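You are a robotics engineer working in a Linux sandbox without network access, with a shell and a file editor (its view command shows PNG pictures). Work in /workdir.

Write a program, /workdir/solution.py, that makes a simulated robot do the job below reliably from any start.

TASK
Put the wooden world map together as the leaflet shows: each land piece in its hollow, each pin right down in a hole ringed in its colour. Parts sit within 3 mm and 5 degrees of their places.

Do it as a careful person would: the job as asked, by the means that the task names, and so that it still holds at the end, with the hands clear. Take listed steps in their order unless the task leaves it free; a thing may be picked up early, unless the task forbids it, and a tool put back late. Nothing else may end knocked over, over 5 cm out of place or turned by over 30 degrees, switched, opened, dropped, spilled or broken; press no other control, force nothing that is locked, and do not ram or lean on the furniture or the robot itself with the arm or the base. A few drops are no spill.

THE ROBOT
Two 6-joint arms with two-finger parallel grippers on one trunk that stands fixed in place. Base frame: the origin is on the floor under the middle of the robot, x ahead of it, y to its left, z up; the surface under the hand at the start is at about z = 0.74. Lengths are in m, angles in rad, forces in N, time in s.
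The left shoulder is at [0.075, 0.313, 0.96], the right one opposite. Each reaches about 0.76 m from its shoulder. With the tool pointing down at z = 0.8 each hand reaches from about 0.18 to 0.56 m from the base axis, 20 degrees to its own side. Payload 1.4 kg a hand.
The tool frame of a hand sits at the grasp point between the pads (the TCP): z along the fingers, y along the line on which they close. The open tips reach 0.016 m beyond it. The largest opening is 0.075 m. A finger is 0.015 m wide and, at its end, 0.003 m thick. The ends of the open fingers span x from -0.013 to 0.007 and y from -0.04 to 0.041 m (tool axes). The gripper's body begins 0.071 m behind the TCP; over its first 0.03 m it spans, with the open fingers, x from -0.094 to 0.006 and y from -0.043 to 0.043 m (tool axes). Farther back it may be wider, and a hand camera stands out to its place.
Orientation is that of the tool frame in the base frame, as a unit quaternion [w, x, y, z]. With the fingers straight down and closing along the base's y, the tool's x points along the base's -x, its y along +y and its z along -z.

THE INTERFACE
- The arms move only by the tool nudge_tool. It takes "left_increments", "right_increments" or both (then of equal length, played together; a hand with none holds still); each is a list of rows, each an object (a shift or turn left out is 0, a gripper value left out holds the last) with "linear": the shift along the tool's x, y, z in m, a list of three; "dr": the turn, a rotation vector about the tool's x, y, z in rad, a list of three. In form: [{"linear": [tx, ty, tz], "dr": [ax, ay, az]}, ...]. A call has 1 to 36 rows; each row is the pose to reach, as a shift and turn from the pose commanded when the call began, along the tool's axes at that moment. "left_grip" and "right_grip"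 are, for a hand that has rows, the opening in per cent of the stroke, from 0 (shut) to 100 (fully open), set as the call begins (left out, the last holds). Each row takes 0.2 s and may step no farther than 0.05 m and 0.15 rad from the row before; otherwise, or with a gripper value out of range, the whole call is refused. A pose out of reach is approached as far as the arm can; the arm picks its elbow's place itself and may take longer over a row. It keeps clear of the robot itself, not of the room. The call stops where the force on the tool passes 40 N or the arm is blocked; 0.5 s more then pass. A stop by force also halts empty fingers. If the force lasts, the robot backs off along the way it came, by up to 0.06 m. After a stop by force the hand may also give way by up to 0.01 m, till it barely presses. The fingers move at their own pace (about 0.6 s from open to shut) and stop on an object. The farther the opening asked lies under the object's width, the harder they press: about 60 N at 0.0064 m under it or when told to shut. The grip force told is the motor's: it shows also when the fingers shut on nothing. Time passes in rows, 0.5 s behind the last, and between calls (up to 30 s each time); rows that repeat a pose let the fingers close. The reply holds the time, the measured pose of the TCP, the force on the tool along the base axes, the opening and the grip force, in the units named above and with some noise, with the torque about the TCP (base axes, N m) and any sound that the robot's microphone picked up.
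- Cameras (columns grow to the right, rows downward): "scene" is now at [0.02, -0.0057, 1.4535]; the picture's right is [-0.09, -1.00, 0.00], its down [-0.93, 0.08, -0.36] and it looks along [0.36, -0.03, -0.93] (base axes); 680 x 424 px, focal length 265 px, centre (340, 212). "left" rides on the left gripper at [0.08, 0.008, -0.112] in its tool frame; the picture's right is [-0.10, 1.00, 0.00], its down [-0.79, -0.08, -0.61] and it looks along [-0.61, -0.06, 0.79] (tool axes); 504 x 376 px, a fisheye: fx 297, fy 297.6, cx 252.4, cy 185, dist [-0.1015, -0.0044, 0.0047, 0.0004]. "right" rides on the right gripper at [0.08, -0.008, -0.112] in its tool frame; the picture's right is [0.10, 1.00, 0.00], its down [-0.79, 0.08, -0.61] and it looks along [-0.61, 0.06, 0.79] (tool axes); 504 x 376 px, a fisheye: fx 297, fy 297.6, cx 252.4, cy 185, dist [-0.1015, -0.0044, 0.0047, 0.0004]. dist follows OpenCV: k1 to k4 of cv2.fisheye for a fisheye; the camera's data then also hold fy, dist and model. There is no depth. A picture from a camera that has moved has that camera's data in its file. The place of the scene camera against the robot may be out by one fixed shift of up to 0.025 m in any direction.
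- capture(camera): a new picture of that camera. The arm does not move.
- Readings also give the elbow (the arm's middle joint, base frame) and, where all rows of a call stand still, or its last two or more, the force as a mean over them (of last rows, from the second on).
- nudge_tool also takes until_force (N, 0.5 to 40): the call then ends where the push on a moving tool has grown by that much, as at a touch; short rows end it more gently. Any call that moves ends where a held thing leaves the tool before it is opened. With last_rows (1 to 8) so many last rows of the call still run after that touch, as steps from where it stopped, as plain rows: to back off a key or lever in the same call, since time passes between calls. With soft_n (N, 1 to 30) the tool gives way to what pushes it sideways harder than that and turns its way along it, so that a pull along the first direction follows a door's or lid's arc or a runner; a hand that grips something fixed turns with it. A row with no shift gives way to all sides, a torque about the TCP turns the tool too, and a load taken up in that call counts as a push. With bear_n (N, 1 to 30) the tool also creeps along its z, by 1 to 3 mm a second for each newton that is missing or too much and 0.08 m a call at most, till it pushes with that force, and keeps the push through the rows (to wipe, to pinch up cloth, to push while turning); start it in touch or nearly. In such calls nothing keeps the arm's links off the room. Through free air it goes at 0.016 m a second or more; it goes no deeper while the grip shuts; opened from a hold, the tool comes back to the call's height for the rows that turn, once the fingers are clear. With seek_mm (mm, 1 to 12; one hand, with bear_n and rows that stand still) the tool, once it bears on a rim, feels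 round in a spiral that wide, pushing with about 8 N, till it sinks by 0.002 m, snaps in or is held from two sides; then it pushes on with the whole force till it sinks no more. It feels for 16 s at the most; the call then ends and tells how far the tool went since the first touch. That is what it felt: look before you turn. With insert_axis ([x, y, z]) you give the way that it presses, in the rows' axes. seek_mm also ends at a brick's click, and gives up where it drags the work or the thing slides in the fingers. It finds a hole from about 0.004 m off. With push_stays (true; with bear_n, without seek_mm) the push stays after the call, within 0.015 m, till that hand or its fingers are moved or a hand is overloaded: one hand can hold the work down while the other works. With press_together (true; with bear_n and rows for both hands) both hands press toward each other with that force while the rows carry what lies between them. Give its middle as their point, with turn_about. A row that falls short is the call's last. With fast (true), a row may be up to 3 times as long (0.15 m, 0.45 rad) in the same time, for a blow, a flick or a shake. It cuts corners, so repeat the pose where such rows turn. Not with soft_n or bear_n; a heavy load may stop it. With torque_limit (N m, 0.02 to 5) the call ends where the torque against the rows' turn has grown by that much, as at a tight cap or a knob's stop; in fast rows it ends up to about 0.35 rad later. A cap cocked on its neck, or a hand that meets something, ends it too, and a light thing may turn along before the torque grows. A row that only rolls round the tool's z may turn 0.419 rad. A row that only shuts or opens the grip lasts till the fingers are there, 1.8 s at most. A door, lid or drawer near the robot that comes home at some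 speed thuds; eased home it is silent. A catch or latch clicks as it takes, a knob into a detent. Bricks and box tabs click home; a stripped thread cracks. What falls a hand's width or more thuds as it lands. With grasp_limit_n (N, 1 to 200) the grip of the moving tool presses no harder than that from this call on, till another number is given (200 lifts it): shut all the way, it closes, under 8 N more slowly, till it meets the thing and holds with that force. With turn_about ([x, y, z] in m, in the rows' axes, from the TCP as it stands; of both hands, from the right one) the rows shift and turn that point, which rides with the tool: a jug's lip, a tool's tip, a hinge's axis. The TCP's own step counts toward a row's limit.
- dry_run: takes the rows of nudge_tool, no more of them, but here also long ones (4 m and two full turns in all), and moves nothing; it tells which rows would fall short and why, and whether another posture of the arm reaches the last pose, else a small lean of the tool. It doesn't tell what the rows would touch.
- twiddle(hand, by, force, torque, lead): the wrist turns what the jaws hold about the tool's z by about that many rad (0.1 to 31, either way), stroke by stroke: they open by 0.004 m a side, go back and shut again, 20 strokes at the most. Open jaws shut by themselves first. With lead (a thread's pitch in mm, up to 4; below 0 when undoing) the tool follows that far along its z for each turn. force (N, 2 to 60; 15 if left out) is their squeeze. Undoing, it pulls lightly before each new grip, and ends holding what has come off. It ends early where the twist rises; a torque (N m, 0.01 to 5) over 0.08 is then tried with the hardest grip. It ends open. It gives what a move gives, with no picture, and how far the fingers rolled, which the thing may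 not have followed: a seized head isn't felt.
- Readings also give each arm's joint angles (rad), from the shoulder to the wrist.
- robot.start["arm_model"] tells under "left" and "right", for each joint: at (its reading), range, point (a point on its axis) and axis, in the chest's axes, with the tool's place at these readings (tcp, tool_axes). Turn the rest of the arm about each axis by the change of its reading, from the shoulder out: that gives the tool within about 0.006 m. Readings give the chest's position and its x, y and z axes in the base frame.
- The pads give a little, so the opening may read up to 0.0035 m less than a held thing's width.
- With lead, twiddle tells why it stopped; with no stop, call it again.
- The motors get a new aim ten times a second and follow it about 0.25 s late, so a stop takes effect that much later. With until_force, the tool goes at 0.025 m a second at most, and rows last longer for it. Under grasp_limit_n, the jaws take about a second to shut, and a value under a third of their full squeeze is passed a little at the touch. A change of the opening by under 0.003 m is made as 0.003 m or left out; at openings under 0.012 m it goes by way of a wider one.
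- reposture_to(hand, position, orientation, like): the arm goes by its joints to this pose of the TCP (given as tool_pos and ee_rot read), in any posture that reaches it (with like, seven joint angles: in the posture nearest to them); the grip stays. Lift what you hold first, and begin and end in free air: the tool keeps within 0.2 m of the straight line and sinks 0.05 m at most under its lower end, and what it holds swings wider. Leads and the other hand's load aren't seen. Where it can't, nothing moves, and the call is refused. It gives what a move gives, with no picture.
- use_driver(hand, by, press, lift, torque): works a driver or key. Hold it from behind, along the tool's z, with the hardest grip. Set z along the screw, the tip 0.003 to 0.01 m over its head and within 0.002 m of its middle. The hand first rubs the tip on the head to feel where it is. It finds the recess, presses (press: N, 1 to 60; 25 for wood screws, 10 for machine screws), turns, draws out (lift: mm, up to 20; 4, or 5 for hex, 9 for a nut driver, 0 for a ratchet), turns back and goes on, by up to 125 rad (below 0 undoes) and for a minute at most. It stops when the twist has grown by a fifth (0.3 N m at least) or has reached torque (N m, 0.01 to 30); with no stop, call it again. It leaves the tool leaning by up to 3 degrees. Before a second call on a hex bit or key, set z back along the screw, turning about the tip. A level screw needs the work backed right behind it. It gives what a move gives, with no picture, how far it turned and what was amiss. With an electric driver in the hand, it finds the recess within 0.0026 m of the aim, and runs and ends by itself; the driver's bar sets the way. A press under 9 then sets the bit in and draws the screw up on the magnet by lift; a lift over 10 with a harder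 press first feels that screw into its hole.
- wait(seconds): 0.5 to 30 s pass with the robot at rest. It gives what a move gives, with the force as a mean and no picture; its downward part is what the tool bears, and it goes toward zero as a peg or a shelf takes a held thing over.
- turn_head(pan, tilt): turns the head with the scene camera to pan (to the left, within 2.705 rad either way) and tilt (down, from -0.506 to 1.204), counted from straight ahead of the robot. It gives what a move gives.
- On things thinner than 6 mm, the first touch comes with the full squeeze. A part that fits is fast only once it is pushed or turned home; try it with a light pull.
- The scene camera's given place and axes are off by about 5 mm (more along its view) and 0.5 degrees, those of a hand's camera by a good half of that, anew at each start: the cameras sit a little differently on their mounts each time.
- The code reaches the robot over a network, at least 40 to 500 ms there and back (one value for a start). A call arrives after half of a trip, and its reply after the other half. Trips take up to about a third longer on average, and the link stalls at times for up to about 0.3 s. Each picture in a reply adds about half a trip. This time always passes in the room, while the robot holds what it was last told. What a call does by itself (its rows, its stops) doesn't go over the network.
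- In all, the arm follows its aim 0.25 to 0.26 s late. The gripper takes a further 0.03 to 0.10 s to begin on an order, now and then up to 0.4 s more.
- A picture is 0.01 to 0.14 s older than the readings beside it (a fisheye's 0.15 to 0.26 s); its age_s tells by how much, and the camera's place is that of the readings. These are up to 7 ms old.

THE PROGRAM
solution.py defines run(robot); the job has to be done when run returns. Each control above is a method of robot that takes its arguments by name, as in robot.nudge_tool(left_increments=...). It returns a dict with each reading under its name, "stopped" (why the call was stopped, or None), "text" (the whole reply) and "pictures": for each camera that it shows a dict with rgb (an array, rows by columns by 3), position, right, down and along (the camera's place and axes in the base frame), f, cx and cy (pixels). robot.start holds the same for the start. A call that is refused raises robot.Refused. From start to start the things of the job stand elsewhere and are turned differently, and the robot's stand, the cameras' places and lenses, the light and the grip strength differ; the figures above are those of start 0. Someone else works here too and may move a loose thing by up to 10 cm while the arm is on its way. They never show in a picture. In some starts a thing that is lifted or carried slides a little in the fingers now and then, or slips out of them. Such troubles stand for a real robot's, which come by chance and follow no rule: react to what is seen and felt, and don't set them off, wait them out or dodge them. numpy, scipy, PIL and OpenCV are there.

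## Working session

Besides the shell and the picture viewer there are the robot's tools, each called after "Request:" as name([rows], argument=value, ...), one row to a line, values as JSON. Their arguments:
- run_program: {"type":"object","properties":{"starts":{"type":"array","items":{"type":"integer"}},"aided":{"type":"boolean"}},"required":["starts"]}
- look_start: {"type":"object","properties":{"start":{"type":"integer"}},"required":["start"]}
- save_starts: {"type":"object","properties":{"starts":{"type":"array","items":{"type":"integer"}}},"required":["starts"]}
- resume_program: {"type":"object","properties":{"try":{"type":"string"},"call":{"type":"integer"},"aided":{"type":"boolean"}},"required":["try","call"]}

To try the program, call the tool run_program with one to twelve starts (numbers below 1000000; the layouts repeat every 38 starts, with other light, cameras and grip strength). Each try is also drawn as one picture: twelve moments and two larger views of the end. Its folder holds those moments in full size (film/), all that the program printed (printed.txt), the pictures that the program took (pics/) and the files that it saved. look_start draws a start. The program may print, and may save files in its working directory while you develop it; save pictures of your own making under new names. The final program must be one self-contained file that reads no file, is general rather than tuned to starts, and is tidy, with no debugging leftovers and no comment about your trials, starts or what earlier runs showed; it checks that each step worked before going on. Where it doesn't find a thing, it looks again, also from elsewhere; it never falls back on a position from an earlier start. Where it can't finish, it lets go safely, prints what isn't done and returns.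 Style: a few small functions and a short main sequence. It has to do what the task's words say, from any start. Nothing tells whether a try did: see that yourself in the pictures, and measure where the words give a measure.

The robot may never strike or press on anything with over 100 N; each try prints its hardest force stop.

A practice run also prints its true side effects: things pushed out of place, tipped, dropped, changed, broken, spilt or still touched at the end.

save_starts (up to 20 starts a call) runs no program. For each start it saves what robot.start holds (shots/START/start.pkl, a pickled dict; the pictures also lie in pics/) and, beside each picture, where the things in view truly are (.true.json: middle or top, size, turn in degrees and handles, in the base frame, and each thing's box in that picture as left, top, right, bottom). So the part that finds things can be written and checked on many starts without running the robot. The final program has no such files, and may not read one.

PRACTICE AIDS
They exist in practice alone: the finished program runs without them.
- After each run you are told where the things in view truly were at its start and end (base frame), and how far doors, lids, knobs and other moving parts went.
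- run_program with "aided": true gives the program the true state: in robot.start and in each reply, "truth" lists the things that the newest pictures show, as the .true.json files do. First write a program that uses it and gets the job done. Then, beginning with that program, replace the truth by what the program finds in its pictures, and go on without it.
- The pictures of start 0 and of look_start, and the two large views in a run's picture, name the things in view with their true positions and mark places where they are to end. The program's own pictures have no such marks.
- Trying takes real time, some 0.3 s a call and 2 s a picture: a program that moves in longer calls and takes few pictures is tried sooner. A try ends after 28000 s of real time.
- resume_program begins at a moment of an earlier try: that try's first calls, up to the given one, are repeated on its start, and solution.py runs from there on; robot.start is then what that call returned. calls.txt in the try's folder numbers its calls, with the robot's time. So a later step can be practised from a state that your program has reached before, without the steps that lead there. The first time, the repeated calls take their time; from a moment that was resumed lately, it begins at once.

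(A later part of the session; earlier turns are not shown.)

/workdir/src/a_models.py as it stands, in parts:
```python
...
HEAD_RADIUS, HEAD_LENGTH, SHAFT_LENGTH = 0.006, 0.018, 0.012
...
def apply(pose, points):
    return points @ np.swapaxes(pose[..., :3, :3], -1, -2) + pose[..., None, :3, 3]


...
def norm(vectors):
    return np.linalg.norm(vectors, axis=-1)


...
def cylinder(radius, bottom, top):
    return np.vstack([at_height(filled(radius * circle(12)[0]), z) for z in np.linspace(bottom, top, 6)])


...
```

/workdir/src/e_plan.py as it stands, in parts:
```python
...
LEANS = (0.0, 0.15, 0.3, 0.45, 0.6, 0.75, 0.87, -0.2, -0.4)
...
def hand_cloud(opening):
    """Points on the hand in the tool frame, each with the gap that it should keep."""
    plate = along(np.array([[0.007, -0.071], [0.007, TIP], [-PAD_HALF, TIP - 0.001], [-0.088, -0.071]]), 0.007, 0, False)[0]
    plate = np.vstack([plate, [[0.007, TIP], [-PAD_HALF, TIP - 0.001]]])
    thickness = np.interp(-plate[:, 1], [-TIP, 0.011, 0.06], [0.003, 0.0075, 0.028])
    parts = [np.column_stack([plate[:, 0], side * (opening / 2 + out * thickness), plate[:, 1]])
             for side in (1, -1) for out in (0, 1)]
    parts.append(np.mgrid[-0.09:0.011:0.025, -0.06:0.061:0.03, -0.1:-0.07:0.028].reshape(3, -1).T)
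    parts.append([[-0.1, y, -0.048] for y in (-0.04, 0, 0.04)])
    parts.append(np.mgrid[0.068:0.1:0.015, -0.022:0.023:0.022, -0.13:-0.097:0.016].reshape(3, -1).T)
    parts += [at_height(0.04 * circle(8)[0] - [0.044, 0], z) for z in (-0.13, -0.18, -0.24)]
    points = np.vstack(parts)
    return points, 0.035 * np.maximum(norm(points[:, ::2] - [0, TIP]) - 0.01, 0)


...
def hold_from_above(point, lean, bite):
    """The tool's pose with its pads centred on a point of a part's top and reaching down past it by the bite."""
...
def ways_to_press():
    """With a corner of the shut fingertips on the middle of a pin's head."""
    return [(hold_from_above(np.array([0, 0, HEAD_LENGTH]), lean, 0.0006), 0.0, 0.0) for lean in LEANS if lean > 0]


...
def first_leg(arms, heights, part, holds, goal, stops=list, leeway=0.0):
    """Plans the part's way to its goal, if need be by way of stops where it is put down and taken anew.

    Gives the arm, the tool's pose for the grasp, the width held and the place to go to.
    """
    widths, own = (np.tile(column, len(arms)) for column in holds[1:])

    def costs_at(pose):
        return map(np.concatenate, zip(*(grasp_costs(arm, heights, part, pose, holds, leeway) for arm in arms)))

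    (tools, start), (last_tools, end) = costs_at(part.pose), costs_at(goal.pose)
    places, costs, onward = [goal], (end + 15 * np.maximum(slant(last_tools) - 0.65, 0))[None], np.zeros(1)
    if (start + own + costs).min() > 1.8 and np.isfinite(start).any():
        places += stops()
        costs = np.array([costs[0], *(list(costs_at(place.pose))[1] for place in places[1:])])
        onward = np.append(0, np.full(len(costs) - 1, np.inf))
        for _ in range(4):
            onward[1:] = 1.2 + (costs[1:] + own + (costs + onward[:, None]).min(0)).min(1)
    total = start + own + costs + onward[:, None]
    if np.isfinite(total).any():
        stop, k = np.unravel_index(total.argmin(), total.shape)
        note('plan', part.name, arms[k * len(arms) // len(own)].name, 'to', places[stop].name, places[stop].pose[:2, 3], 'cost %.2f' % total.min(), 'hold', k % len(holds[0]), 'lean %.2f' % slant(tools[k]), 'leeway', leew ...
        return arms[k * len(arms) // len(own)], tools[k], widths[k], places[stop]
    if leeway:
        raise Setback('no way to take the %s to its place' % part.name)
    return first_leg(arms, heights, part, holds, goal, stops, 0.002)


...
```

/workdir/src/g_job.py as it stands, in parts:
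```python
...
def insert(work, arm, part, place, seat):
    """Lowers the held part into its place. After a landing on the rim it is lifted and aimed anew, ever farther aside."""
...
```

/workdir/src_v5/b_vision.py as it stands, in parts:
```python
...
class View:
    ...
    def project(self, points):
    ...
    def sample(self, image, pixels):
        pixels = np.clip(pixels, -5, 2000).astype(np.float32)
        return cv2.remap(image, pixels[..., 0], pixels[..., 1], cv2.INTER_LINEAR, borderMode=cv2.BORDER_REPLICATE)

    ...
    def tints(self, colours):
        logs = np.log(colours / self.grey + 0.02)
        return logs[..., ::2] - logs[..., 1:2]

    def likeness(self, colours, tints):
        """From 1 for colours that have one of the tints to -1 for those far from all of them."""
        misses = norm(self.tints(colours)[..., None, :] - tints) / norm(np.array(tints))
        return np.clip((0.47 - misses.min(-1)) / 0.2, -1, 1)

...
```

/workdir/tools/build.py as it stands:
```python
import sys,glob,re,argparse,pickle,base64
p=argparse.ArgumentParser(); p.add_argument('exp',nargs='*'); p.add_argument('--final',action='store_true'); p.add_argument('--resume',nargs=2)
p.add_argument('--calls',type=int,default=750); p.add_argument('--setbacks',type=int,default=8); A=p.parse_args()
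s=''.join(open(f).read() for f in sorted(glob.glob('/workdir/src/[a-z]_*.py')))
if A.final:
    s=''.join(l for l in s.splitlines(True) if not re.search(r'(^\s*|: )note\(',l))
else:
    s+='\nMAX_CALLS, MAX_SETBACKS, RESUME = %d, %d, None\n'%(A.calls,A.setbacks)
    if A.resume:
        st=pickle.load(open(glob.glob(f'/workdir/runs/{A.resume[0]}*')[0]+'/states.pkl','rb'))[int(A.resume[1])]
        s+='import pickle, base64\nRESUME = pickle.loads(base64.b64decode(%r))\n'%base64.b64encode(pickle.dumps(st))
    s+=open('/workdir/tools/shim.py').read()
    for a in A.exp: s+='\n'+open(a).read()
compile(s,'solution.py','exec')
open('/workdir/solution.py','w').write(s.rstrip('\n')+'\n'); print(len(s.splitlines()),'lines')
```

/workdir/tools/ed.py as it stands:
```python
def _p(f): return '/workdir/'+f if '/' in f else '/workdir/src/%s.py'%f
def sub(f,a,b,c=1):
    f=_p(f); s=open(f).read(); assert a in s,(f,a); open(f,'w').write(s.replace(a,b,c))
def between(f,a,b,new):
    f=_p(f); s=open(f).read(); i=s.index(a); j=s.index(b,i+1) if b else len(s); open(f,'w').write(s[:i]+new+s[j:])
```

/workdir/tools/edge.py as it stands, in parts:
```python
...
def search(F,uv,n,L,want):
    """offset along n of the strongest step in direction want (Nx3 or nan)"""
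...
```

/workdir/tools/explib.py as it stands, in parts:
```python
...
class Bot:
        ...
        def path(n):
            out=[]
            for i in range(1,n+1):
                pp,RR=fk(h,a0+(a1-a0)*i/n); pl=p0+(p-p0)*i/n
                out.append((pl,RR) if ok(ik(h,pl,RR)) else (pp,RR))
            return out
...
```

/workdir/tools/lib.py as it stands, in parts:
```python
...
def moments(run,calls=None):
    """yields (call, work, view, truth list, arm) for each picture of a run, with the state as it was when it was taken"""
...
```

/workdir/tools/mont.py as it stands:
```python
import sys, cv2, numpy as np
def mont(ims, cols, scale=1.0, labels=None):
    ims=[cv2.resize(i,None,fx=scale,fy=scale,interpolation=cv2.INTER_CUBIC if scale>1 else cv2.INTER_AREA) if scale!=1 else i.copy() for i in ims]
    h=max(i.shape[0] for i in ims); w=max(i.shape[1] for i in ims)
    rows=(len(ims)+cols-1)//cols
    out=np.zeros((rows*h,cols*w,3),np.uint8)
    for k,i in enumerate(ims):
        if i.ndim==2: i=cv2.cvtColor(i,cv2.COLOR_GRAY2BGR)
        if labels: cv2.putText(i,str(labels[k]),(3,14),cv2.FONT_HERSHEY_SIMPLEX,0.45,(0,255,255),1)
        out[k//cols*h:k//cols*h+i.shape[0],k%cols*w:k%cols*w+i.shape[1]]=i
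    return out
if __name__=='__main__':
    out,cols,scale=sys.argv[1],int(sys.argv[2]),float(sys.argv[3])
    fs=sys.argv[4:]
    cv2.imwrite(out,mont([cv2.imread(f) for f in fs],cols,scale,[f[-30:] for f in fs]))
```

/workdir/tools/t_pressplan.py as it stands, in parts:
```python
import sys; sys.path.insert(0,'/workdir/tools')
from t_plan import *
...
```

```bash
cd /workdir && python - <<'EOF'
import sys; sys.path.insert(0,'/workdir/tools')
from ed import *
sub('e_plan',"""    parts.append(np.mgrid[-0.09:0.011:0.025, -0.06:0.061:0.03, -0.1:-0.07:0.028].reshape(3, -1).T)
    parts.append([[-0.1, y, -0.048] for y in (-0.04, 0, 0.04)])
""","""    parts.append(np.mgrid[-0.102:0.011:0.028, -0.06:0.061:0.03, -0.1:-0.07:0.028].reshape(3, -1).T)
""")
sub('e_plan','''    """With a corner of the shut fingertips on the middle of a pin's head."""
    return [(hold_from_above(np.array([0, 0, HEAD_LENGTH]), lean, 0.0006), 0.0, 0.0) for lean in LEANS if lean > 0]
''','''    """With a corner of the shut fingertips on a pin's head; best leaning back, which aims the push away from the base."""
    top = np.array([0, 0, HEAD_LENGTH])
    return [(hold_from_above(top, lean, 0.0006), 0.0, 0.15 * (lean > 0)) for lean in LEANS if lean]
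''')
sub('e_plan','''        stop, k = np.unravel_index(total.argmin(), total.shape)
''','''        stop, k = np.unravel_index(total.argmin(), total.shape)
        holds[2][k % len(holds[2])] += 0.5
''')
sub('e_plan','''    Gives the arm, the tool's pose for the grasp, the width held and the place to go to.
''','''    Gives the arm, the tool's pose for the grasp, the width held and the place to go to. The hold chosen counts as a
    little worse from then on, so that a second try differs from the first.
''')
EOF
cat > /tmp/yel.py <<'EOF'
import sys; sys.path.insert(0,'/workdir/tools')
from lib import *
for c,w,v,T,a in moments('025_start263',(507,509,511,513,515)):
    for p in w.pins:
        px=v.project(apply(p.pose,cylinder(0.004,0.003,HEAD_LENGTH-0.002)))[None]; seen=v.sample(v.blind,px)==0
        if seen.mean()>0.5 and p.colour=='yellow':
            col=v.sample(v.rgb,px)[seen]; print(c,a.name,p.colour,np.median(col,0),np.percentile(v.tints(col),[15,50,85],axis=0).T.ravel(),'%.2f'%np.mean(v.likeness(col,p.tints)>0),v.grey)
EOF
python /tmp/yel.py; grep -c "pin [01]\.[6-90].*UNSEEN" runs/02*/printed.txt
```

```text
507 right yellow [70.26 52.14  9.87] [ 0.2   0.25  0.29 -1.98 -1.52 -1.2 ] 0.67 [91.55 87.65 89.95]
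507 right yellow [79.11 56.53  9.98] [ 0.2   0.28  0.31 -1.84 -1.65 -0.94] 0.61 [91.55 87.65 89.95]
509 right yellow [78.29 59.71 14.33] [ 0.2   0.22  0.27 -1.79 -1.36 -1.18] 0.83 [91.55 87.65 89.95]
509 right yellow [82.89 59.91 11.94] [ 0.18  0.27  0.3  -1.74 -1.54 -0.89] 0.84 [91.55 87.65 89.95]
511 right yellow [83.69 60.77 13.76] [ 0.19  0.27  0.29 -1.83 -1.42 -0.95] 0.76 [91.55 87.65 89.95]
513 right yellow [80.25 57.89  9.18] [ 0.22  0.27  0.31 -2.01 -1.71 -1.19] 0.59 [91.55 87.65 89.95]
513 right yellow [66.36 46.87  8.79] [ 0.22  0.28  0.31 -1.7  -1.54 -1.  ] 0.89 [91.55 87.65 89.95]
515 right yellow [110.23  83.39  17.57] [ 0.2   0.23  0.25 -1.66 -1.49 -1.13] 0.96 [91.55 87.65 89.95]
515 right yellow [150.62 118.33  31.07] [ 0.18  0.2   0.21 -1.39 -1.3  -1.12] 1.00 [91.55 87.65 89.95]
runs/020_start34/printed.txt:2
runs/021_start34/printed.txt:0
runs/022_start34/printed.txt:0
runs/023_start22/printed.txt:4
runs/023_start26/printed.txt:8
runs/023_start7/printed.txt:4
runs/023_start9/printed.txt:3
runs/024_start9/printed.txt:4
runs/025_start239/printed.txt:7
runs/025_start252/printed.txt:9
runs/025_start255/printed.txt:2
runs/025_start263/printed.txt:13
runs/026_start263/printed.txt:0
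```

```bash
cd /workdir && python - <<'EOF'
import sys; sys.path.insert(0,'/workdir/tools')
from ed import *
sub('b_vision',"return logs[..., ::2] - logs[..., 1:2]","return np.clip(logs[..., ::2] - logs[..., 1:2], -1.45, 1.45)")
EOF
cat > /tmp/yel.py <<'EOF'
import sys,re; sys.path.insert(0,'/workdir/tools')
from lib import *
for run in sys.argv[1:]:
    calls={}
    for l in open(f'/workdir/runs/{run}/printed.txt'):
        m=re.search(r'\[(\d+) p.*refresh (\w+) pin ([\d.]+) .*UNSEEN',l)
        if m and float(m[3])>0.8: calls.setdefault(int(m[1]),set()).add(m[2])
    for c,w,v,T,a in moments(run,calls):
        for p in w.pins:
            if p.pose is None or p.colour not in calls[c]: continue
            px=v.project(apply(p.pose,cylinder(0.004,0.003,HEAD_LENGTH-0.002)))[None]; seen=v.sample(v.blind,px)==0
            if seen.mean()>0.5 and norm(px.mean(1)[0]-v.centre)<110:
                col=v.sample(v.rgb,px)[seen]; print(run,c,a.name,p.colour,np.median(col,0).round(),np.percentile(v.tints(col),[15,50,85],axis=0).T.ravel(),'%.2f'%np.mean(v.likeness(col,p.tints)>0))
EOF
python /tmp/yel.py 023_start22 023_start26 023_start7 023_start9 025_start239 025_start252 025_start255 025_start263
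```

```text
023_start22 545 left blue [18. 27. 51.] [-0.59 -0.33 -0.22  0.51  0.59  0.68] 0.81
025_start252 524 left green [14. 17.  6.] [-0.53 -0.17 -0.03 -0.88 -0.72 -0.65] 0.53
025_start263 342 right yellow [90. 62. 27.] [ 0.22  0.28  0.37 -1.45 -1.02 -0.5 ] 0.74
025_start263 507 right yellow [79. 57. 10.] [ 0.2   0.28  0.31 -1.45 -1.45 -0.94] 0.91
025_start263 511 right yellow [84. 61. 14.] [ 0.19  0.27  0.29 -1.45 -1.42 -0.95] 1.00
025_start263 513 right yellow [80. 58.  9.] [ 0.22  0.27  0.31 -1.45 -1.45 -1.19] 1.00
025_start263 513 right yellow [66. 47.  9.] [ 0.22  0.28  0.31 -1.45 -1.45 -1.  ] 0.98
025_start263 549 right yellow [78. 56.  9.] [ 0.18  0.28  0.31 -1.45 -1.45 -0.91] 0.91
025_start263 553 right yellow [89. 67. 15.] [ 0.18  0.25  0.3  -1.45 -1.45 -0.95] 1.00
```

```bash
cd /workdir && python tools/t_plan.py 7 8 9 17 20 22 24 26 27 34 107 108 109 117 120 122 124 126 127 134; python tools/build.py --calls 1000 --setbacks 8
```

```text
7 2s yel/Afr:L30>30s L40>50h L0>0
8 2s blu/Aus:L40>50h L34>34 | gre/Asi:L40>40
9 3s gre/Asi:L40>40 | yel/Asi:L=9>9s L40>50h L34>34 | yel? | red? | gre? | blu? | red?
17 3s blu/Aus:L0>0s L40>50h L26>26 | yel/Asi:L45>45h L17>17
20 4s yel/Asi:L0>0s L40>50h L0>0 | yel/Afr:L0>0s L40>50h L0>0
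22 2s yel/Asi:L0>0s L40>50h L0>0
24 1s blu/Aus:L40>50h L17>17 | yel?
26 5s Sou:L23>23s L0>0 | blu/Aus:L0>0s R45>45 | gre/Asi:L40>40
27 6s Eur:R34>34s R0>0 | blu/Aus:L0>0h R34>34 | gre/Asi:L0>0h R34>34 | yel/Asi:L0>0s R45>45 | yel?
34 6s Gre:L0>0s R17>17 | blu/Aus:L45>45 | gre/Asi:L50>50 | yel/Asi:L40>40 | yel? | red/Eur:L40>40 | red?
107 2s yel/Afr:L30>30s L45>45h L0>0
108 2s blu/Aus:R45>45 | gre/Asi:L40>40
109 3s gre/Asi:L40>40 | yel/Asi:L=9>9s R45>45 | yel? | red? | gre? | blu? | red?
117 3s blu/Aus:L45>45h L26>26 | yel/Asi:L15>15s L40>50h L17>17
120 2s yel/Asi:L40>50h L0>0 | yel/Afr:L40>50h L0>0
122 2s yel/Asi:L40>50h L0>0
124 1s blu/Aus:L40>50h L17>17 | yel?
126 5s Sou:L23>23s L0>0 | blu/Aus:L0>0s R45>45 | gre/Asi:L40>40
127 6s Eur:R34>34s R0>0 | blu/Aus:L0>0h R34>34 | gre/Asi:L0>0h R34>34 | yel/Asi:L0>0s L40>50h R34>34 | yel?
134 6s Gre:L0>0s R17>17 | blu/Aus:L45>45 | gre/Asi:L50>50 | yel/Asi:L40>40 | yel? | red/Eur:L40>40 | red?
1618 lines
```

Request:
run_program(starts=[228,246,253,293,301,245], aided=true)

```text
start 228: the program ran to its end; ended at 998 s after 487 calls; force stops 0; side effects: none; picture: runs/027_start228/film.png
truly, at the start (base frame, m): map board middle [0.381, -0.069, 0.749], turned -86.0 degrees; north america piece middle [0.271, 0.289, 0.756], turned -88.0 degrees; south america piece middle [0.314, 0.43, 0.747], turned 88.0 degrees; greenland piece middle [0.434, 0.226, 0.747], turned 136.0 degrees; africa piece middle [0.442, -0.41, 0.756], turned -102.0 degrees; europe piece middle [0.541, -0.574, 0.747], turned 114.0 degrees; asia piece middle [0.283, -0.436, 0.756], turned -84.0 degrees; australia piece middle [0.673, -0.391, 0.747], turned 46.0 degrees; blue map pin middle [0.515, 0.307, 0.761], turned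 -56.0 degrees; green map pin middle [0.535, 0.277, 0.761], turned -56.0 degrees; blue map pin middle [0.545, 0.327, 0.761], turned -56.0 degrees; map leaflet middle [0.642, -0.064, 0.873], turned -85.0 degrees
truly, at the end (base frame, m): map board middle [0.381, -0.069, 0.749], turned -86.0 degrees; north america piece middle [0.411, 0.072, 0.77], turned -86.0 degrees; south america piece middle [0.326, 0.003, 0.761], turned -86.0 degrees; greenland piece middle [0.459, -0.004, 0.761], turned -86.0 degrees; africa piece middle [0.364, -0.084, 0.77], turned -86.0 degrees; europe piece middle [0.441, -0.088, 0.761], turned -86.0 degrees; asia piece middle [0.429, -0.185, 0.77], turned -86.0 degrees; australia piece middle [0.335, -0.223, 0.761], turned -86.0 degrees; blue map pin middle [0.408, 0.041, 0.771], turned -116.0 degrees; green map pin middle [0.338, 0.004, 0.771], turned -167.0 degrees; red map pin middle [0.407, 0.073, 0.771], turned 176.0 degrees; yellow map pin middle [0.339, -0.096, 0.771], turned -106.0 degrees; blue map pin middle [0.336, -0.223, 0.771], turned -117.0 degrees; green map pin middle [0.415, -0.19, 0.771], turned -105.0 degrees; yellow map pin middle [0.406, -0.151, 0.771], turned -97.0 degrees
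                                                                                                                                                                                                                                                                                                                                                                                                                                                                                                                                                                                                                                                                                                                                                                                                                                                                                                                                                                                                                                                                                                                                                                                                                                                                                                                                                                                                                                                                                                                                                                                                                                                                                                                                                                                                                                                                                                                                                                                                                                                                                                                                                                                                                                                                                                                                                                                                                                                                                                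                                                       
real 1534 s, cpu 29 s, setbacks 0 undone []

start 246: the program ran to its end; ended at 1118 s after 482 calls; force stops 0; side effects: none; picture: runs/027_start246/film.png
truly, at the start (base frame, m): map board middle [0.323, -0.134, 0.749], turned 84.0 degrees; north america piece middle [0.235, 0.252, 0.756], turned -84.0 degrees; south america piece middle [0.364, 0.336, 0.747], turned -24.0 degrees; greenland piece middle [0.336, 0.155, 0.747], turned -59.0 degrees; africa piece middle [0.346, -0.429, 0.756], turned -95.0 degrees; europe piece middle [0.397, -0.536, 0.747], turned -99.0 degrees; asia piece middle [0.172, -0.521, 0.756], turned -93.0 degrees; australia piece middle [0.542, -0.438, 0.747], turned -15.0 degrees; blue map pin middle [0.48, 0.26, 0.761], turned -94.0 degrees; green map pin middle [0.478, 0.224, 0.761], turned -94.0 degrees; red map pin middle [0.475, 0.188, 0.761], turned -94.0 degrees; yellow map pin middle [0.473, 0.152, 0.761], turned -94.0 degrees; blue map pin middle [0.516, 0.258, 0.761], turned -94.0 degrees; green map pin middle [0.514, 0.222, 0.761], turned -94.0 degrees; red map pin middle [0.511, 0.186, 0.761], turned -94.0 degrees; yellow map pin middle [0.508, 0.15, 0.761], turned -94.0 degrees
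truly, at the end (base frame, m): map board middle [0.323, -0.134, 0.749], turned 84.0 degrees; north america piece middle [0.266, -0.262, 0.775], turned 86.0 degrees; south america piece middle [0.365, -0.215, 0.761], turned 84.0 degrees; greenland piece middle [0.233, -0.185, 0.761], turned 84.0 degrees; africa piece middle [0.343, -0.123, 0.77], turned 84.0 degrees; europe piece middle [0.267, -0.105, 0.761], turned 84.0 degrees; asia piece middle [0.295, -0.011, 0.77], turned 84.0 degrees; australia piece middle [0.394, 0.01, 0.761], turned 84.0 degrees; blue map pin middle [0.273, -0.232, 0.776], turned -144.0 degrees; green map pin middle [0.352, -0.214, 0.771], turned -117.0 degrees; red map pin middle [0.269, -0.264, 0.776], turned -88.0 degrees; yellow map pin middle [0.466, 0.172, 0.761], turned -135.0 degrees; blue map pin middle [0.507, 0.278, 0.761], turned -77.0 degrees; green map pin middle [0.506, 0.242, 0.761], turned -89.0 degrees; red map pin middle [0.502, 0.208, 0.765], turned -79.0 degrees; yellow map pin middle [0.502, 0.169, 0.761], turned -77.0 degrees
                                                                                                                                                                                                                                                                                                                                                                                                                                                                                                                                                                                                                                                                                                                                                                                                                                                                                                                                                                                                                                                                                                                                                                                                                                                                                                                                                         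                                                                                                                                                                                                                                                                                                                                                                                                                                                                                                                                                                                                                                                                                                                                                                                                                                                                                                                                                                                                                                                           
real 1678 s, cpu 33 s, setbacks 8 undone ['the blue pin of Australia', 'the red pin of Europe', 'the yellow pin of Africa', 'the yellow pin of Asia', 'the green pin of Asia']

start 253: the program ran to its end; ended at 1351 s after 528 calls; force stops 0; side effects: none; picture: runs/027_start253/film.png
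truly, at the start (base frame, m): map board middle [0.342, -0.15, 0.749], turned -91.0 degrees; north america piece middle [0.315, 0.185, 0.756], turned -100.0 degrees; south america piece middle [0.39, 0.341, 0.747], turned -103.0 degrees; greenland piece middle [0.565, 0.063, 0.747], turned 125.0 degrees; africa piece middle [0.446, -0.464, 0.756], turned -100.0 degrees; europe piece middle [0.452, -0.655, 0.747], turned -50.0 degrees; asia piece middle [0.28, -0.506, 0.756], turned -101.0 degrees; australia piece middle [0.586, -0.457, 0.747], turned -119.0 degrees; blue map pin middle [0.551, 0.286, 0.761], turned -83.0 degrees; green map pin middle [0.555, 0.25, 0.761], turned -83.0 degrees; red map pin middle [0.559, 0.214, 0.761], turned -83.0 degrees; yellow map pin middle [0.563, 0.178, 0.761], turned -83.0 degrees; blue map pin middle [0.587, 0.29, 0.761], turned -83.0 degrees; green map pin middle [0.591, 0.254, 0.761], turned -83.0 degrees; red map pin middle [0.595, 0.218, 0.761], turned -83.0 degrees; yellow map pin middle [0.599, 0.182, 0.761], turned -83.0 degrees
truly, at the end (base frame, m): map board middle [0.342, -0.15, 0.749], turned -91.0 degrees; north america piece middle [0.384, -0.012, 0.77], turned -91.0 degrees; south america piece middle [0.293, -0.073, 0.761], turned -91.0 degrees; greenland piece middle [0.426, -0.09, 0.761], turned -91.0 degrees; africa piece middle [0.324, -0.162, 0.77], turned -91.0 degrees; europe piece middle [0.4, -0.173, 0.761], turned -91.0 degrees; asia piece middle [0.381, -0.27, 0.77], turned -91.0 degrees; australia piece middle [0.284, -0.3, 0.761], turned -91.0 degrees; blue map pin middle [0.378, -0.042, 0.771], turned -126.0 degrees; green map pin middle [0.306, -0.073, 0.771], turned 141.0 degrees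; red map pin middle [0.38, -0.01, 0.771], turned -7.0 degrees; yellow map pin middle [0.298, -0.172, 0.771], turned -137.0 degrees; blue map pin middle [0.286, -0.3, 0.771], turned -151.0 degrees; green map pin middle [0.367, -0.274, 0.771], turned -141.0 degrees; red map pin middle [0.401, -0.188, 0.771], turned -121.0 degrees; yellow map pin middle [0.361, -0.234, 0.771], turned -132.0 degrees
                                                                                                                                                                                                                                                                                                                                                                                                                                                                                                                                                                                                                                                                                                                                                                                                                                                                                                                                                                                                                                                                                                                                                                                                                                                                                                                                                                                                                                                                                                                                                                                                                                                                                                                                                                                                                                                                                                                                                                                                                                                                                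                                                                                                                                                                                                                                                                                                                                                                                                                                                                       
real 2162 s, cpu 32 s, setbacks 1 undone []

start 293: the program ran to its end; ended at 2322 s after 980 calls; force stops 0; side effects: none; picture: runs/027_start293/film.png
truly, at the start (base frame, m): map board middle [0.363, -0.16, 0.749], turned -84.0 degrees; north america piece middle [0.239, 0.196, 0.756], turned -81.0 degrees; south america piece middle [0.267, 0.332, 0.747], turned 103.0 degrees; greenland piece middle [0.378, 0.19, 0.747], turned -77.0 degrees; africa piece middle [0.437, -0.468, 0.756], turned -114.0 degrees; europe piece middle [0.517, -0.667, 0.747], turned 43.0 degrees; asia piece middle [0.29, -0.522, 0.756], turned -90.0 degrees; australia piece middle [0.55, -0.43, 0.747], turned -72.0 degrees; blue map pin middle [0.462, 0.252, 0.761], turned -85.0 degrees; green map pin middle [0.465, 0.216, 0.761], turned -85.0 degrees; red map pin middle [0.468, 0.18, 0.761], turned -85.0 degrees; yellow map pin middle [0.525, 0.059, 0.746], turned -42.0 degrees; blue map pin middle [0.498, 0.255, 0.761], turned -85.0 degrees; green map pin middle [0.501, 0.219, 0.761], turned -85.0 degrees; red map pin middle [0.504, 0.183, 0.761], turned -85.0 degrees; yellow map pin middle [0.614, 0.183, 0.746], turned 173.0 degrees
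truly, at the end (base frame, m): map board middle [0.363, -0.16, 0.749], turned -84.0 degrees; north america piece middle [0.389, -0.018, 0.77], turned -85.0 degrees; south america piece middle [0.305, -0.09, 0.761], turned -85.0 degrees; greenland piece middle [0.44, -0.092, 0.761], turned -85.0 degrees; africa piece middle [0.345, -0.174, 0.77], turned -84.0 degrees; europe piece middle [0.423, -0.177, 0.761], turned -85.0 degrees; asia piece middle [0.416, -0.275, 0.77], turned -84.0 degrees; australia piece middle [0.322, -0.315, 0.761], turned -84.0 degrees; blue map pin middle [0.387, -0.048, 0.771], turned -65.0 degrees; green map pin middle [0.317, -0.089, 0.771], turned -166.0 degrees; red map pin middle [0.385, -0.017, 0.771], turned -104.0 degrees; yellow map pin middle [0.392, -0.241, 0.771], turned 61.0 degrees; blue map pin middle [0.324, -0.316, 0.771], turned 178.0 degrees; yellow map pin middle [0.321, -0.187, 0.771], turned -1.0 degrees
                                                                                                                                                                                                                                                                                                                                                                                                                                                                                                                                                                                                                                                                                                                                                                                                                                                                                                                                                                                                                                                                                                                                                                                                                                                                                                                                                                                                                                                                                     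                                                                                                                                                                                                                                                                                                                                                                                                                                                                                                                                                                                                                                                                                                                                                                                                                                                                                                                                                                                                                                                                  
real 2956 s, cpu 89 s, setbacks 7 undone []

start 301: the program ran to its end; ended at 1267 s after 495 calls; force stops 0; side effects: none; picture: runs/027_start301/film.png
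truly, at the start (base frame, m): map board middle [0.296, -0.148, 0.749], turned -95.0 degrees; north america piece middle [0.209, 0.239, 0.756], turned -81.0 degrees; south america piece middle [0.348, 0.318, 0.747], turned 136.0 degrees; greenland piece middle [0.316, 0.158, 0.747], turned -73.0 degrees; africa piece middle [0.352, -0.496, 0.756], turned -98.0 degrees; europe piece middle [0.494, -0.526, 0.747], turned 125.0 degrees; asia piece middle [0.159, -0.497, 0.756], turned -88.0 degrees; australia piece middle [0.46, -0.376, 0.747], turned 97.0 degrees; blue map pin middle [0.449, 0.258, 0.761], turned -97.0 degrees; green map pin middle [0.444, 0.223, 0.761], turned -97.0 degrees; red map pin middle [0.44, 0.187, 0.761], turned -97.0 degrees; yellow map pin middle [0.435, 0.151, 0.761], turned -97.0 degrees; blue map pin middle [0.484, 0.254, 0.761], turned -97.0 degrees; green map pin middle [0.48, 0.218, 0.761], turned -97.0 degrees; red map pin middle [0.475, 0.183, 0.761], turned -97.0 degrees; yellow map pin middle [0.471, 0.147, 0.761], turned -97.0 degrees
truly, at the end (base frame, m): map board middle [0.296, -0.148, 0.749], turned -95.0 degrees; north america piece middle [0.348, -0.013, 0.77], turned -96.0 degrees; south america piece middle [0.252, -0.068, 0.761], turned -96.0 degrees; greenland piece middle [0.384, -0.096, 0.761], turned -96.0 degrees; africa piece middle [0.276, -0.159, 0.77], turned -96.0 degrees; europe piece middle [0.351, -0.176, 0.761], turned -95.0 degrees; asia piece middle [0.326, -0.271, 0.77], turned -95.0 degrees; australia piece middle [0.226, -0.293, 0.761], turned -96.0 degrees; blue map pin middle [0.227, -0.294, 0.771], turned 175.0 degrees; green map pin middle [0.311, -0.273, 0.771], turned -156.0 degrees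; red map pin middle [0.351, -0.19, 0.771], turned -134.0 degrees; yellow map pin middle [0.309, -0.234, 0.771], turned -145.0 degrees; yellow map pin middle [0.25, -0.167, 0.771], turned -145.0 degrees
                                                                                                                                                                                                                                                                                                                                                                                                                                                                                                                                                                                                                                                                                                                                                                                                                                                                                                                                                                                                                                                                                                                                                                                                                                                                                                                                                                                                                                                                                                                                                                                                                                                                                                                                                                                                                                                                                                                                                                                                                                                                                                                                                                                                                                                                                     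                                                                                                                                                                                                                                                                  
real 1908 s, cpu 30 s, setbacks 0 undone []

start 245: the program ran to its end; ended at 1668 s after 777 calls; force stops 0; side effects: none; picture: runs/027_start245/film.png
truly, at the start (base frame, m): map board middle [0.325, -0.067, 0.749], turned -89.0 degrees; north america piece middle [0.23, 0.274, 0.756], turned -91.0 degrees; south america piece middle [0.405, 0.411, 0.747], turned -38.0 degrees; greenland piece middle [0.336, 0.238, 0.747], turned -49.0 degrees; africa piece middle [0.351, -0.38, 0.756], turned -85.0 degrees; europe piece middle [0.294, -0.529, 0.747], turned -134.0 degrees; asia piece middle [0.187, -0.447, 0.756], turned -97.0 degrees; australia piece middle [0.51, -0.387, 0.747], turned -80.0 degrees; blue map pin middle [0.409, 0.301, 0.746], turned -38.0 degrees; green map pin middle [0.487, 0.277, 0.761], turned -96.0 degrees; red map pin middle [0.484, 0.241, 0.761], turned -96.0 degrees; yellow map pin middle [0.437, 0.202, 0.746], turned 96.0 degrees; blue map pin middle [0.527, 0.309, 0.761], turned -96.0 degrees; green map pin middle [0.523, 0.273, 0.761], turned -96.0 degrees; yellow map pin middle [0.516, 0.202, 0.761], turned -96.0 degrees; pin holder middle [0.503, 0.257, 0.749], turned -96.0 degrees
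truly, at the end (base frame, m): map board middle [0.325, -0.067, 0.749], turned -89.0 degrees; north america piece middle [0.362, 0.072, 0.77], turned -89.0 degrees; south america piece middle [0.273, 0.008, 0.761], turned -89.0 degrees; greenland piece middle [0.407, -0.004, 0.761], turned -89.0 degrees; africa piece middle [0.306, -0.08, 0.77], turned -89.0 degrees; europe piece middle [0.383, -0.087, 0.761], turned -89.0 degrees; asia piece middle [0.187, -0.447, 0.756], turned -97.0 degrees; australia piece middle [0.272, -0.219, 0.761], turned -89.0 degrees; blue map pin middle [0.358, 0.042, 0.771], turned -36.0 degrees; green map pin middle [0.485, 0.28, 0.761], turned -96.0 degrees; red map pin middle [0.359, 0.074, 0.771], turned -129.0 degrees; yellow map pin middle [0.437, 0.202, 0.746], turned 96.0 degrees; blue map pin middle [0.273, -0.22, 0.771], turned -169.0 degrees; green map pin middle [0.286, 0.008, 0.771], turned -149.0 degrees; red map pin middle [0.385, -0.102, 0.771], turned -22.0 degrees; yellow map pin middle [0.281, -0.091, 0.771], turned 157.0 degrees
                                                                                                                                                                                                                                                                                                                                                                                                                                                                                                                                                                                                                                                                                                                                                                                                                                                                                                                                                                                                                                                                                                                                                                                                                                                                                                                                                     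                                                                                                                                                                                                                                                                                                                                                                                                                                                                                                                                                                                                                                                                                                                                                                                                                                                                                                                                                                                                                                                                                                                                         
real 1882 s, cpu 76 s, setbacks 0 undone ['Asia', 'the yellow pin of Asia', 'the green pin of Asia']
```

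```bash
cd /workdir; python tools/rep.py 027
```

```text
== 027_start228 real 1534 s, cpu 29 s, setbacks 0 undone []
   inserts 223023423030333333 surveys 2
   pieces 1.0/0/0 0.9/0/0 0.7/0/0 0.5/0/0 0.9/0/0 1.2/0/0 0.6/0/0
   pins 0/t0 0/t0 0/t0 0/t0 0/t0 0/t0 0/t0 0/t0
== 027_start245 real 1882 s, cpu 76 s, setbacks 0 undone ['Asia', 'the yello
   inserts 3254323333233 surveys 16
   pieces 1.5/0/0 0.5/0/0 1.0/0/0 0.8/0/0 1.4/0/0 0.5/0/0 317.7/-14/8
   pins 0/t0 0/t0 0/t1 0/t0 0/t1 0/t0 - -
== 027_start246 real 1678 s, cpu 33 s, setbacks 8 undone ['the blue pin of A
   [285 p103 t648] SETBACK the red pin doesn't go into the hole in North America
   [305] STOPPED stopped in row 4 (left hand): the held thing left the tool; the commanded pose is now the measured one
   [305 p106 t697] SETBACK the left arm stopped: stopped in row 4 (left hand): the held thing left the tool; the commanded pose is now the measured on
   [358] STOPPED stopped in row 22 (right hand): the arm was blocked; the commanded pose is now the measured one
   [363 p120 t830] RESYNC [17.26  0.01 -9.99  6.83 69.84 22.24]
   [378 p123 t870] SETBACK the blue pin is no longer where it was
   [458 p145 t1074] SETBACK the red pin is no longer where it was
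   [464 p147 t1085] SETBACK the red pin is no longer where it was
   [470 p149 t1096] SETBACK the red pin is no longer where it was
   [476 p151 t1106] SETBACK the red pin is no longer where it was
   [482 p153 t1118] SETBACK the red pin is no longer where it was
   inserts 20232223f0060043000000 surveys 2
   pieces 1.1/0/0 0.9/0/0 7.0/5/2 0.6/0/0 0.9/0/0 0.2/0/0 0.4/0/0
   pins 0/t0 5/t0 - - - - - -
== 027_start253 real 2162 s, cpu 32 s, setbacks 1 undone []
   [61 p26 t179] SETBACK the Greenland has slipped in the fingers
   inserts 02242222303030330394 surveys 2
   pieces 1.4/0/0 0.8/0/0 0.6/0/0 0.9/0/0 0.3/0/0 1.4/0/0 0.7/0/0
   pins 0/t1 0/t0 0/t1 0/t0 0/t0 0/t0 0/t0 0/t0
== 027_start293 real 2956 s, cpu 89 s, setbacks 7 undone []
   [305 p110 t682] SHORT out of reach, approached as far as the arm can: row 7
   [363 p126 t807] SHORT out of reach, approached as far as the arm can: row 19
   [369 p127 t819] RESYNC [ 4.03 -0.39  9.48 -4.09 31.34 -0.98]
   [445 p147 t991] SHORT out of reach, approached as far as the arm can: row 18
   [451 p148 t1003] RESYNC [ 4.94  1.73  5.37  3.07 31.04  0.13]
   [675 p216 t1517] SETBACK the red pin doesn't go into the hole in North America
   [676 p216 t1521] RESYNC [23.98  0.29 73.78 -2.73 87.08  0.82]
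   [721 p233 t1637] SETBACK the red pin is no longer where it was
   [776 p250 t1771] SETBACK the red pin is no longer where it was
   [786 p252 t1811] SETBACK the red pin is no longer where it was
   [798 p256 t1845] SETBACK the red pin is no longer where it was
   [811 p260 t1884] SETBACK the red pin is no longer where it was
   [819 p262 t1910] SETBACK the red pin is no longer where it was
   inserts 2464022223023003300334033f00000002 surveys 12
   pieces 0.8/0/1 0.4/0/1 1.2/0/1 1.1/0/0 1.0/0/1 1.1/0/0 0.8/0/0
   pins 0/t0 0/t0 0/t1 0/t0 0/t0 0/t0 0/t0 0/t0
== 027_start301 real 1908 s, cpu 30 s, setbacks 0 undone []
   [241 p86 t584] SHORT out of reach, approached as far as the arm can: row 15
   [248 p87 t607] RESYNC [  3.5    2.57 -10.34  -2.42 -22.02 -12.07]
   [322 p107 t803] SHORT out of reach, approached as far as the arm can: row 7
   [322 p107 t803] RESYNC [ -8.64  -6.51 -32.84   3.57  -6.39   5.  ]
   [323 p107 t805] RESYNC [-25.72  -3.95 -19.58  -0.58 -93.89  12.59]
   inserts 22243223040433443 surveys 2
   pieces 0.6/0/1 0.5/0/1 0.4/0/1 1.0/0/1 1.4/0/0 0.3/0/1 0.8/0/0
   pins 0/t1 0/t0 0/t1 0/t0 0/t1 0/t0 0/t2 0/t0
```

```bash
cd /workdir && grep -n "survey\|BRING" runs/027_start245/printed.txt | sed 's/  */ /g' | cut -c1-260 | head -16; grep "candidate Asia" runs/027_start245/printed.txt | sed 's/  */ /g'| head -20
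```

```text
1: [4 p3 t12] survey [('board', [0.328, -0.05]), ('leafl', [0.575, 0.014]), ('pin h', [0.501, 0.271]), ('Green', [0.338, 0.251]), ('South', [0.405, 0.423]), ('North', [0.232, 0.289]), ('Austr', [0.509, -0.367]), ('Europ', [0.296, -0.507]), ('Afric', [0.352, -0
7: [43 p20 t102] survey [('board', [0.315, -0.069]), ('leafl', [0.56, -0.004]), ('pin h', [0.487, 0.254]), ('Green', [0.323, 0.232]), ('South', [0.389, 0.404]), ('North', [0.216, 0.269]), ('Austr', [0.497, -0.385]), ('Europ', [0.283, -0.525]), ('Afric', [0.34,
13: [48 p22 t120] survey [('board', [0.315, -0.069]), ('leafl', [0.56, -0.004]), ('pin h', [0.484, 0.251]), ('Green', [0.323, 0.232]), ('South', [0.389, 0.404]), ('North', [0.216, 0.269]), ('Austr', [0.497, -0.385]), ('Europ', [0.283, -0.525]), ('Afric', [0.34
27: [53 p24 t136] survey [('board', [0.315, -0.069]), ('leafl', [0.56, -0.004]), ('pin h', [0.484, 0.251]), ('Green', [0.323, 0.232]), ('South', [0.389, 0.404]), ('North', [0.216, 0.269]), ('Austr', [0.497, -0.385]), ('Europ', [0.283, -0.525]), ('Afric', [0.34
47: [55 p25 t146] BRING Greenland hollow cpu 23
77: [80 p34 t195] BRING South America hollow cpu 24
102: [103 p42 t239] BRING North America hollow cpu 25
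134: [131 p53 t284] BRING Australia hollow cpu 26
165: [158 p63 t336] BRING Europe hollow cpu 27
190: [182 p72 t376] BRING Africa hollow cpu 28
213: [204 p80 t411] BRING Asia hollow cpu 29
214: [213 p84 t432] survey [('board', [0.316, -0.067]), ('leafl', [0.56, -0.001]), ('pin h', [0.487, 0.254]), ('Green', [0.397, -0.005]), ('South', [0.264, 0.007]), ('North', [0.352, 0.073]), ('Austr', [0.263, -0.221]), ('Europ', [0.374, -0.089]), ('Afric', [0
215: [220 p87 t450] survey [('board', [0.316, -0.067]), ('leafl', [0.563, -0.001]), ('pin h', [0.487, 0.257]), ('Green', [0.397, -0.005]), ('South', [0.264, 0.007]), ('North', [0.352, 0.073]), ('Austr', [0.263, -0.221]), ('Europ', [0.374, -0.089]), ('Afric', [
216: [227 p90 t468] survey [('board', [0.316, -0.067]), ('leafl', [0.563, -0.001]), ('pin h', [0.487, 0.254]), ('Green', [0.397, -0.005]), ('South', [0.264, 0.007]), ('North', [0.352, 0.073]), ('Austr', [0.263, -0.221]), ('Europ', [0.374, -0.089]), ('Afric', [
259: [301 p122 t629] BRING Asia hollow cpu 39
266: [311 p126 t651] survey [('board', [0.316, -0.068]), ('leafl', [0.56, -0.001]), ('pin h', [0.487, 0.254]), ('Green', [0.397, -0.005]), ('South', [0.264, 0.007]), ('North', [0.351, 0.074]), ('Austr', [0.263, -0.221]), ('Europ', [0.374, -0.089]), ('Afric', [
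 [229 p91 t472] candidate Asia level 0.740 score 0.68 share 0.82 gap -153.8 [ 172.35 -450.12 739.75]
 [229 p91 t472] candidate Asia level 0.761 score 0.49 share 0.83 gap -153.6 [ 172.28 -450.12 739.89]
 [231 p92 t476] candidate Asia level 0.740 score 0.70 share 0.75 gap -153.3 [ 172.9 -452.47 740.35]
 [231 p92 t476] candidate Asia level 0.761 score 0.56 share 0.75 gap -153.2 [ 172.83 -452.48 740.52]
 [247 p100 t506] candidate Asia level 0.740 score 0.63 share 0.94 gap -155.2 [ 173.45 -452.2 738.68]
 [247 p100 t506] candidate Asia level 0.761 score 0.52 share 0.94 gap -155.3 [ 173.38 -452.21 738.73]
 [304 p123 t636] candidate Asia level 0.740 score 0.69 share 0.83 gap -154.1 [ 171.56 -450.55 739.34]
 [304 p123 t636] candidate Asia level 0.761 score 0.51 share 0.84 gap -154.1 [ 171.51 -450.56 739.43]
 [306 p124 t640] candidate Asia level 0.740 score 0.70 share 0.75 gap -153.4 [ 173.46 -452.27 740.23]
 [306 p124 t640] candidate Asia level 0.761 score 0.56 share 0.75 gap -153.3 [ 173.4 -452.28 740.39]
 [308 p125 t646] candidate Asia level 0.740 score 0.76 share 0.91 gap -154.3 [ 173.18 -449.96 739.38]
 [308 p125 t646] candidate Asia level 0.761 score 0.57 share 0.91 gap -154.4 [ 173.15 -449.98 739.4 ]
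 [331 p135 t702] candidate Asia level 0.740 score 0.64 share 0.94 gap -154.8 [ 173.8 -451.82 738.8 ]
 [331 p135 t702] candidate Asia level 0.761 score 0.53 share 0.94 gap -154.8 [ 173.71 -451.8 738.93]
 [624 p239 t1316] candidate Asia level 0.740 score 0.62 share 0.93 gap -154.9 [ 173.72 -452.03 738.89]
 [624 p239 t1316] candidate Asia level 0.761 score 0.52 share 0.93 gap -155.0 [ 173.68 -452.05 738.9 ]
 [628 p241 t1325] candidate Asia level 0.740 score 0.36 share 0.98 gap -154.8 [ 175.71 -450.52 738.2 ]
 [628 p241 t1325] candidate Asia level 0.761 score 0.34 share 0.98 gap -154.6 [ 175.7 -450.44 738.33]
 [721 p281 t1536] candidate Asia level 0.740 score 0.64 share 0.94 gap -154.9 [ 173.19 -452.36 738.87]
 [721 p281 t1536] candidate Asia level 0.761 score 0.53 share 0.94 gap -155.0 [ 173.14 -452.38 738.89]
```

```bash
cd /workdir && cat tools/view.py; python tools/view.py 027_start245 2 1.3 3 91 100 241
```

```text
import sys,cv2,glob
sys.path.insert(0,'/workdir/tools')
from mont import mont
# view.py run cols scale idx...
run=glob.glob(f'/workdir/runs/{sys.argv[1]}*')[0]; cols=int(sys.argv[2]); sc=float(sys.argv[3])
fs=sorted(glob.glob(run+'/pics/*.png'),key=lambda f:(int(f.split('/')[-1].split('_')[0]),f))
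sel=[]
for a in sys.argv[4:]:
    if ':' in a: sel+=fs[slice(*[int(x) if x else None for x in a.split(':')])]
    else: sel.append(fs[int(a)])
ims=[cv2.imread(f) for f in sel]
ims=[i if 'scene' in f else i[::-1,::-1] for i,f in zip(ims,sel)]
ims=[(255*(i/255.)**0.8).astype('uint8') for i in ims]
cv2.imwrite('/workdir/v/m.png',mont(ims,cols,sc,[str(fs.index(f))+' '+f.split('/')[-1] for f in sel]))
print(len(fs))
304
```

View /workdir/v/m.png

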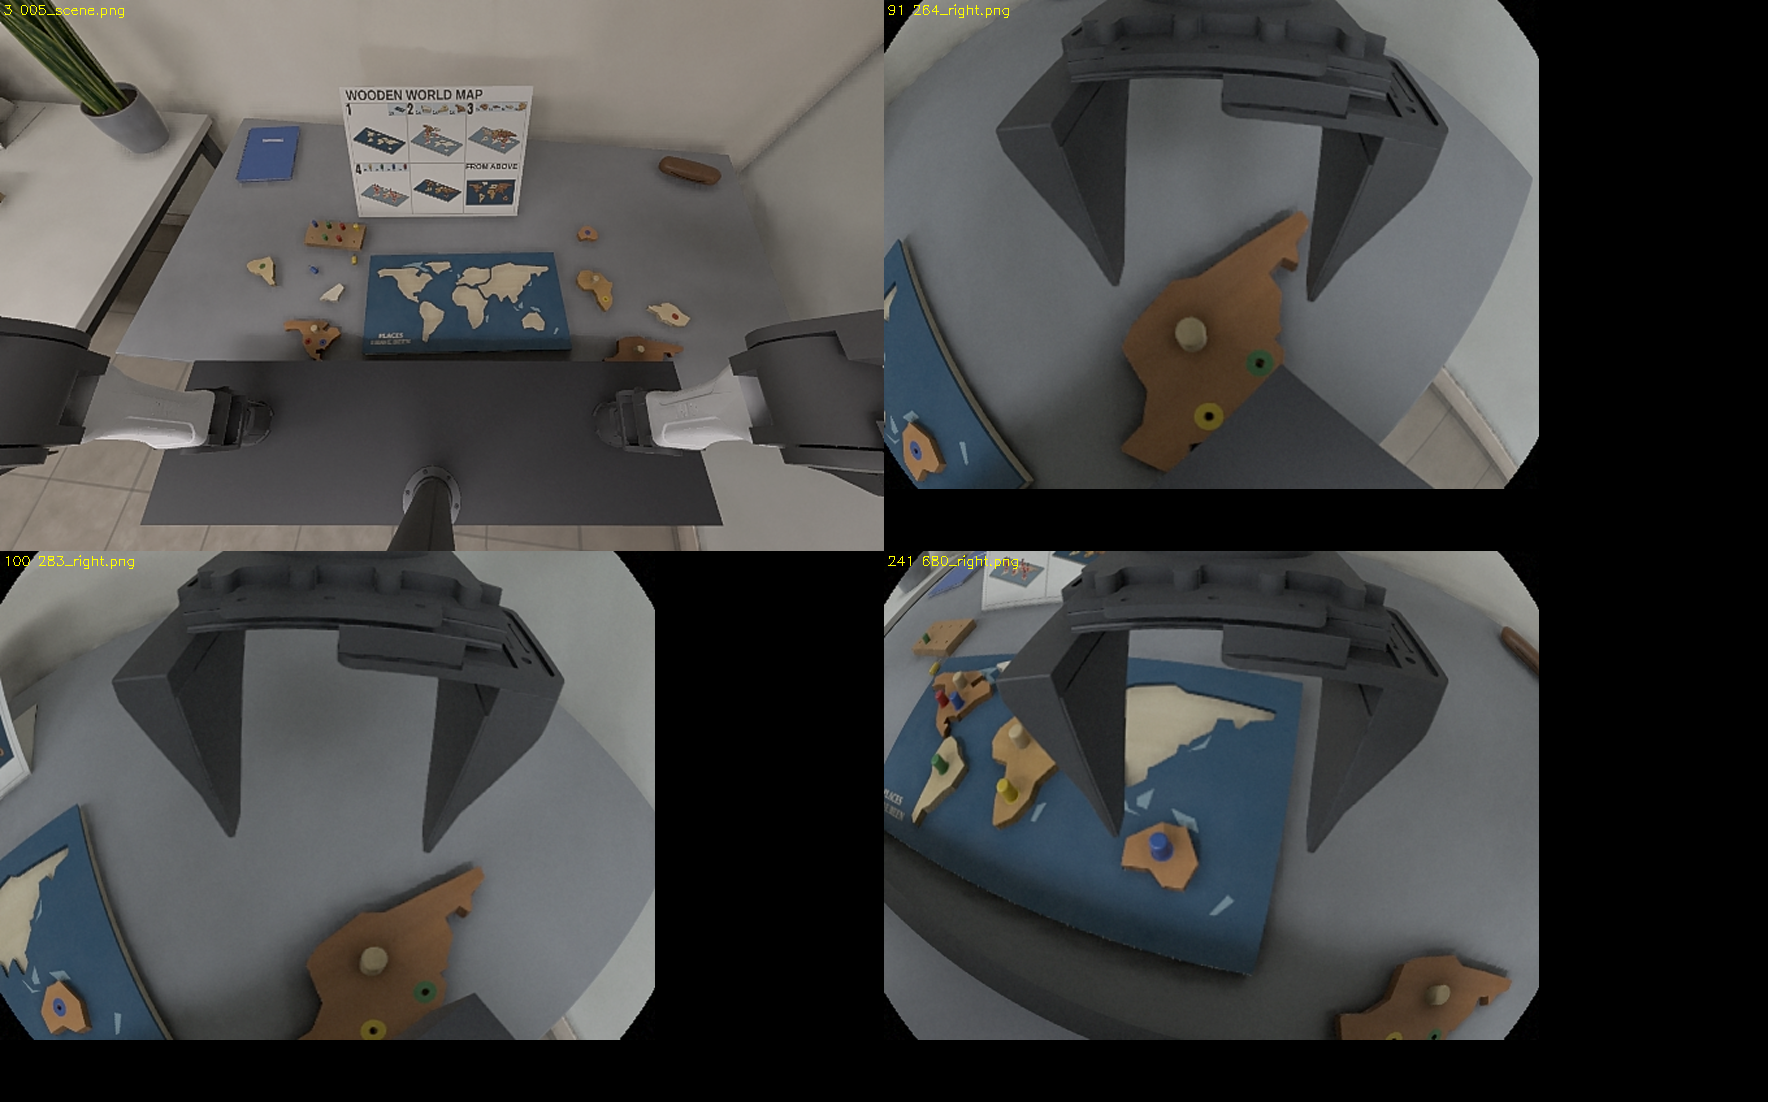

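```bash
cd /workdir && ls runs/027_start245/film | head -20; python - <<'EOF'
import cv2,glob
f=sorted(glob.glob('/workdir/runs/027_start245/film/*'))
im=cv2.imread('/workdir/runs/027_start245/film.png'); print(im.shape)
h=im.shape[0]
cv2.imwrite('/workdir/v/m.png',im[int(h*0.6):])
EOF
```

```text
00_0s.png
01_56s.png
02_136s.png
03_226s.png
04_359s.png
05_519s.png
06_727s.png
07_905s.png
08_1118s.png
09_1259s.png
10_1496s.png
11_1668s.png
(1000, 1280, 3)
```

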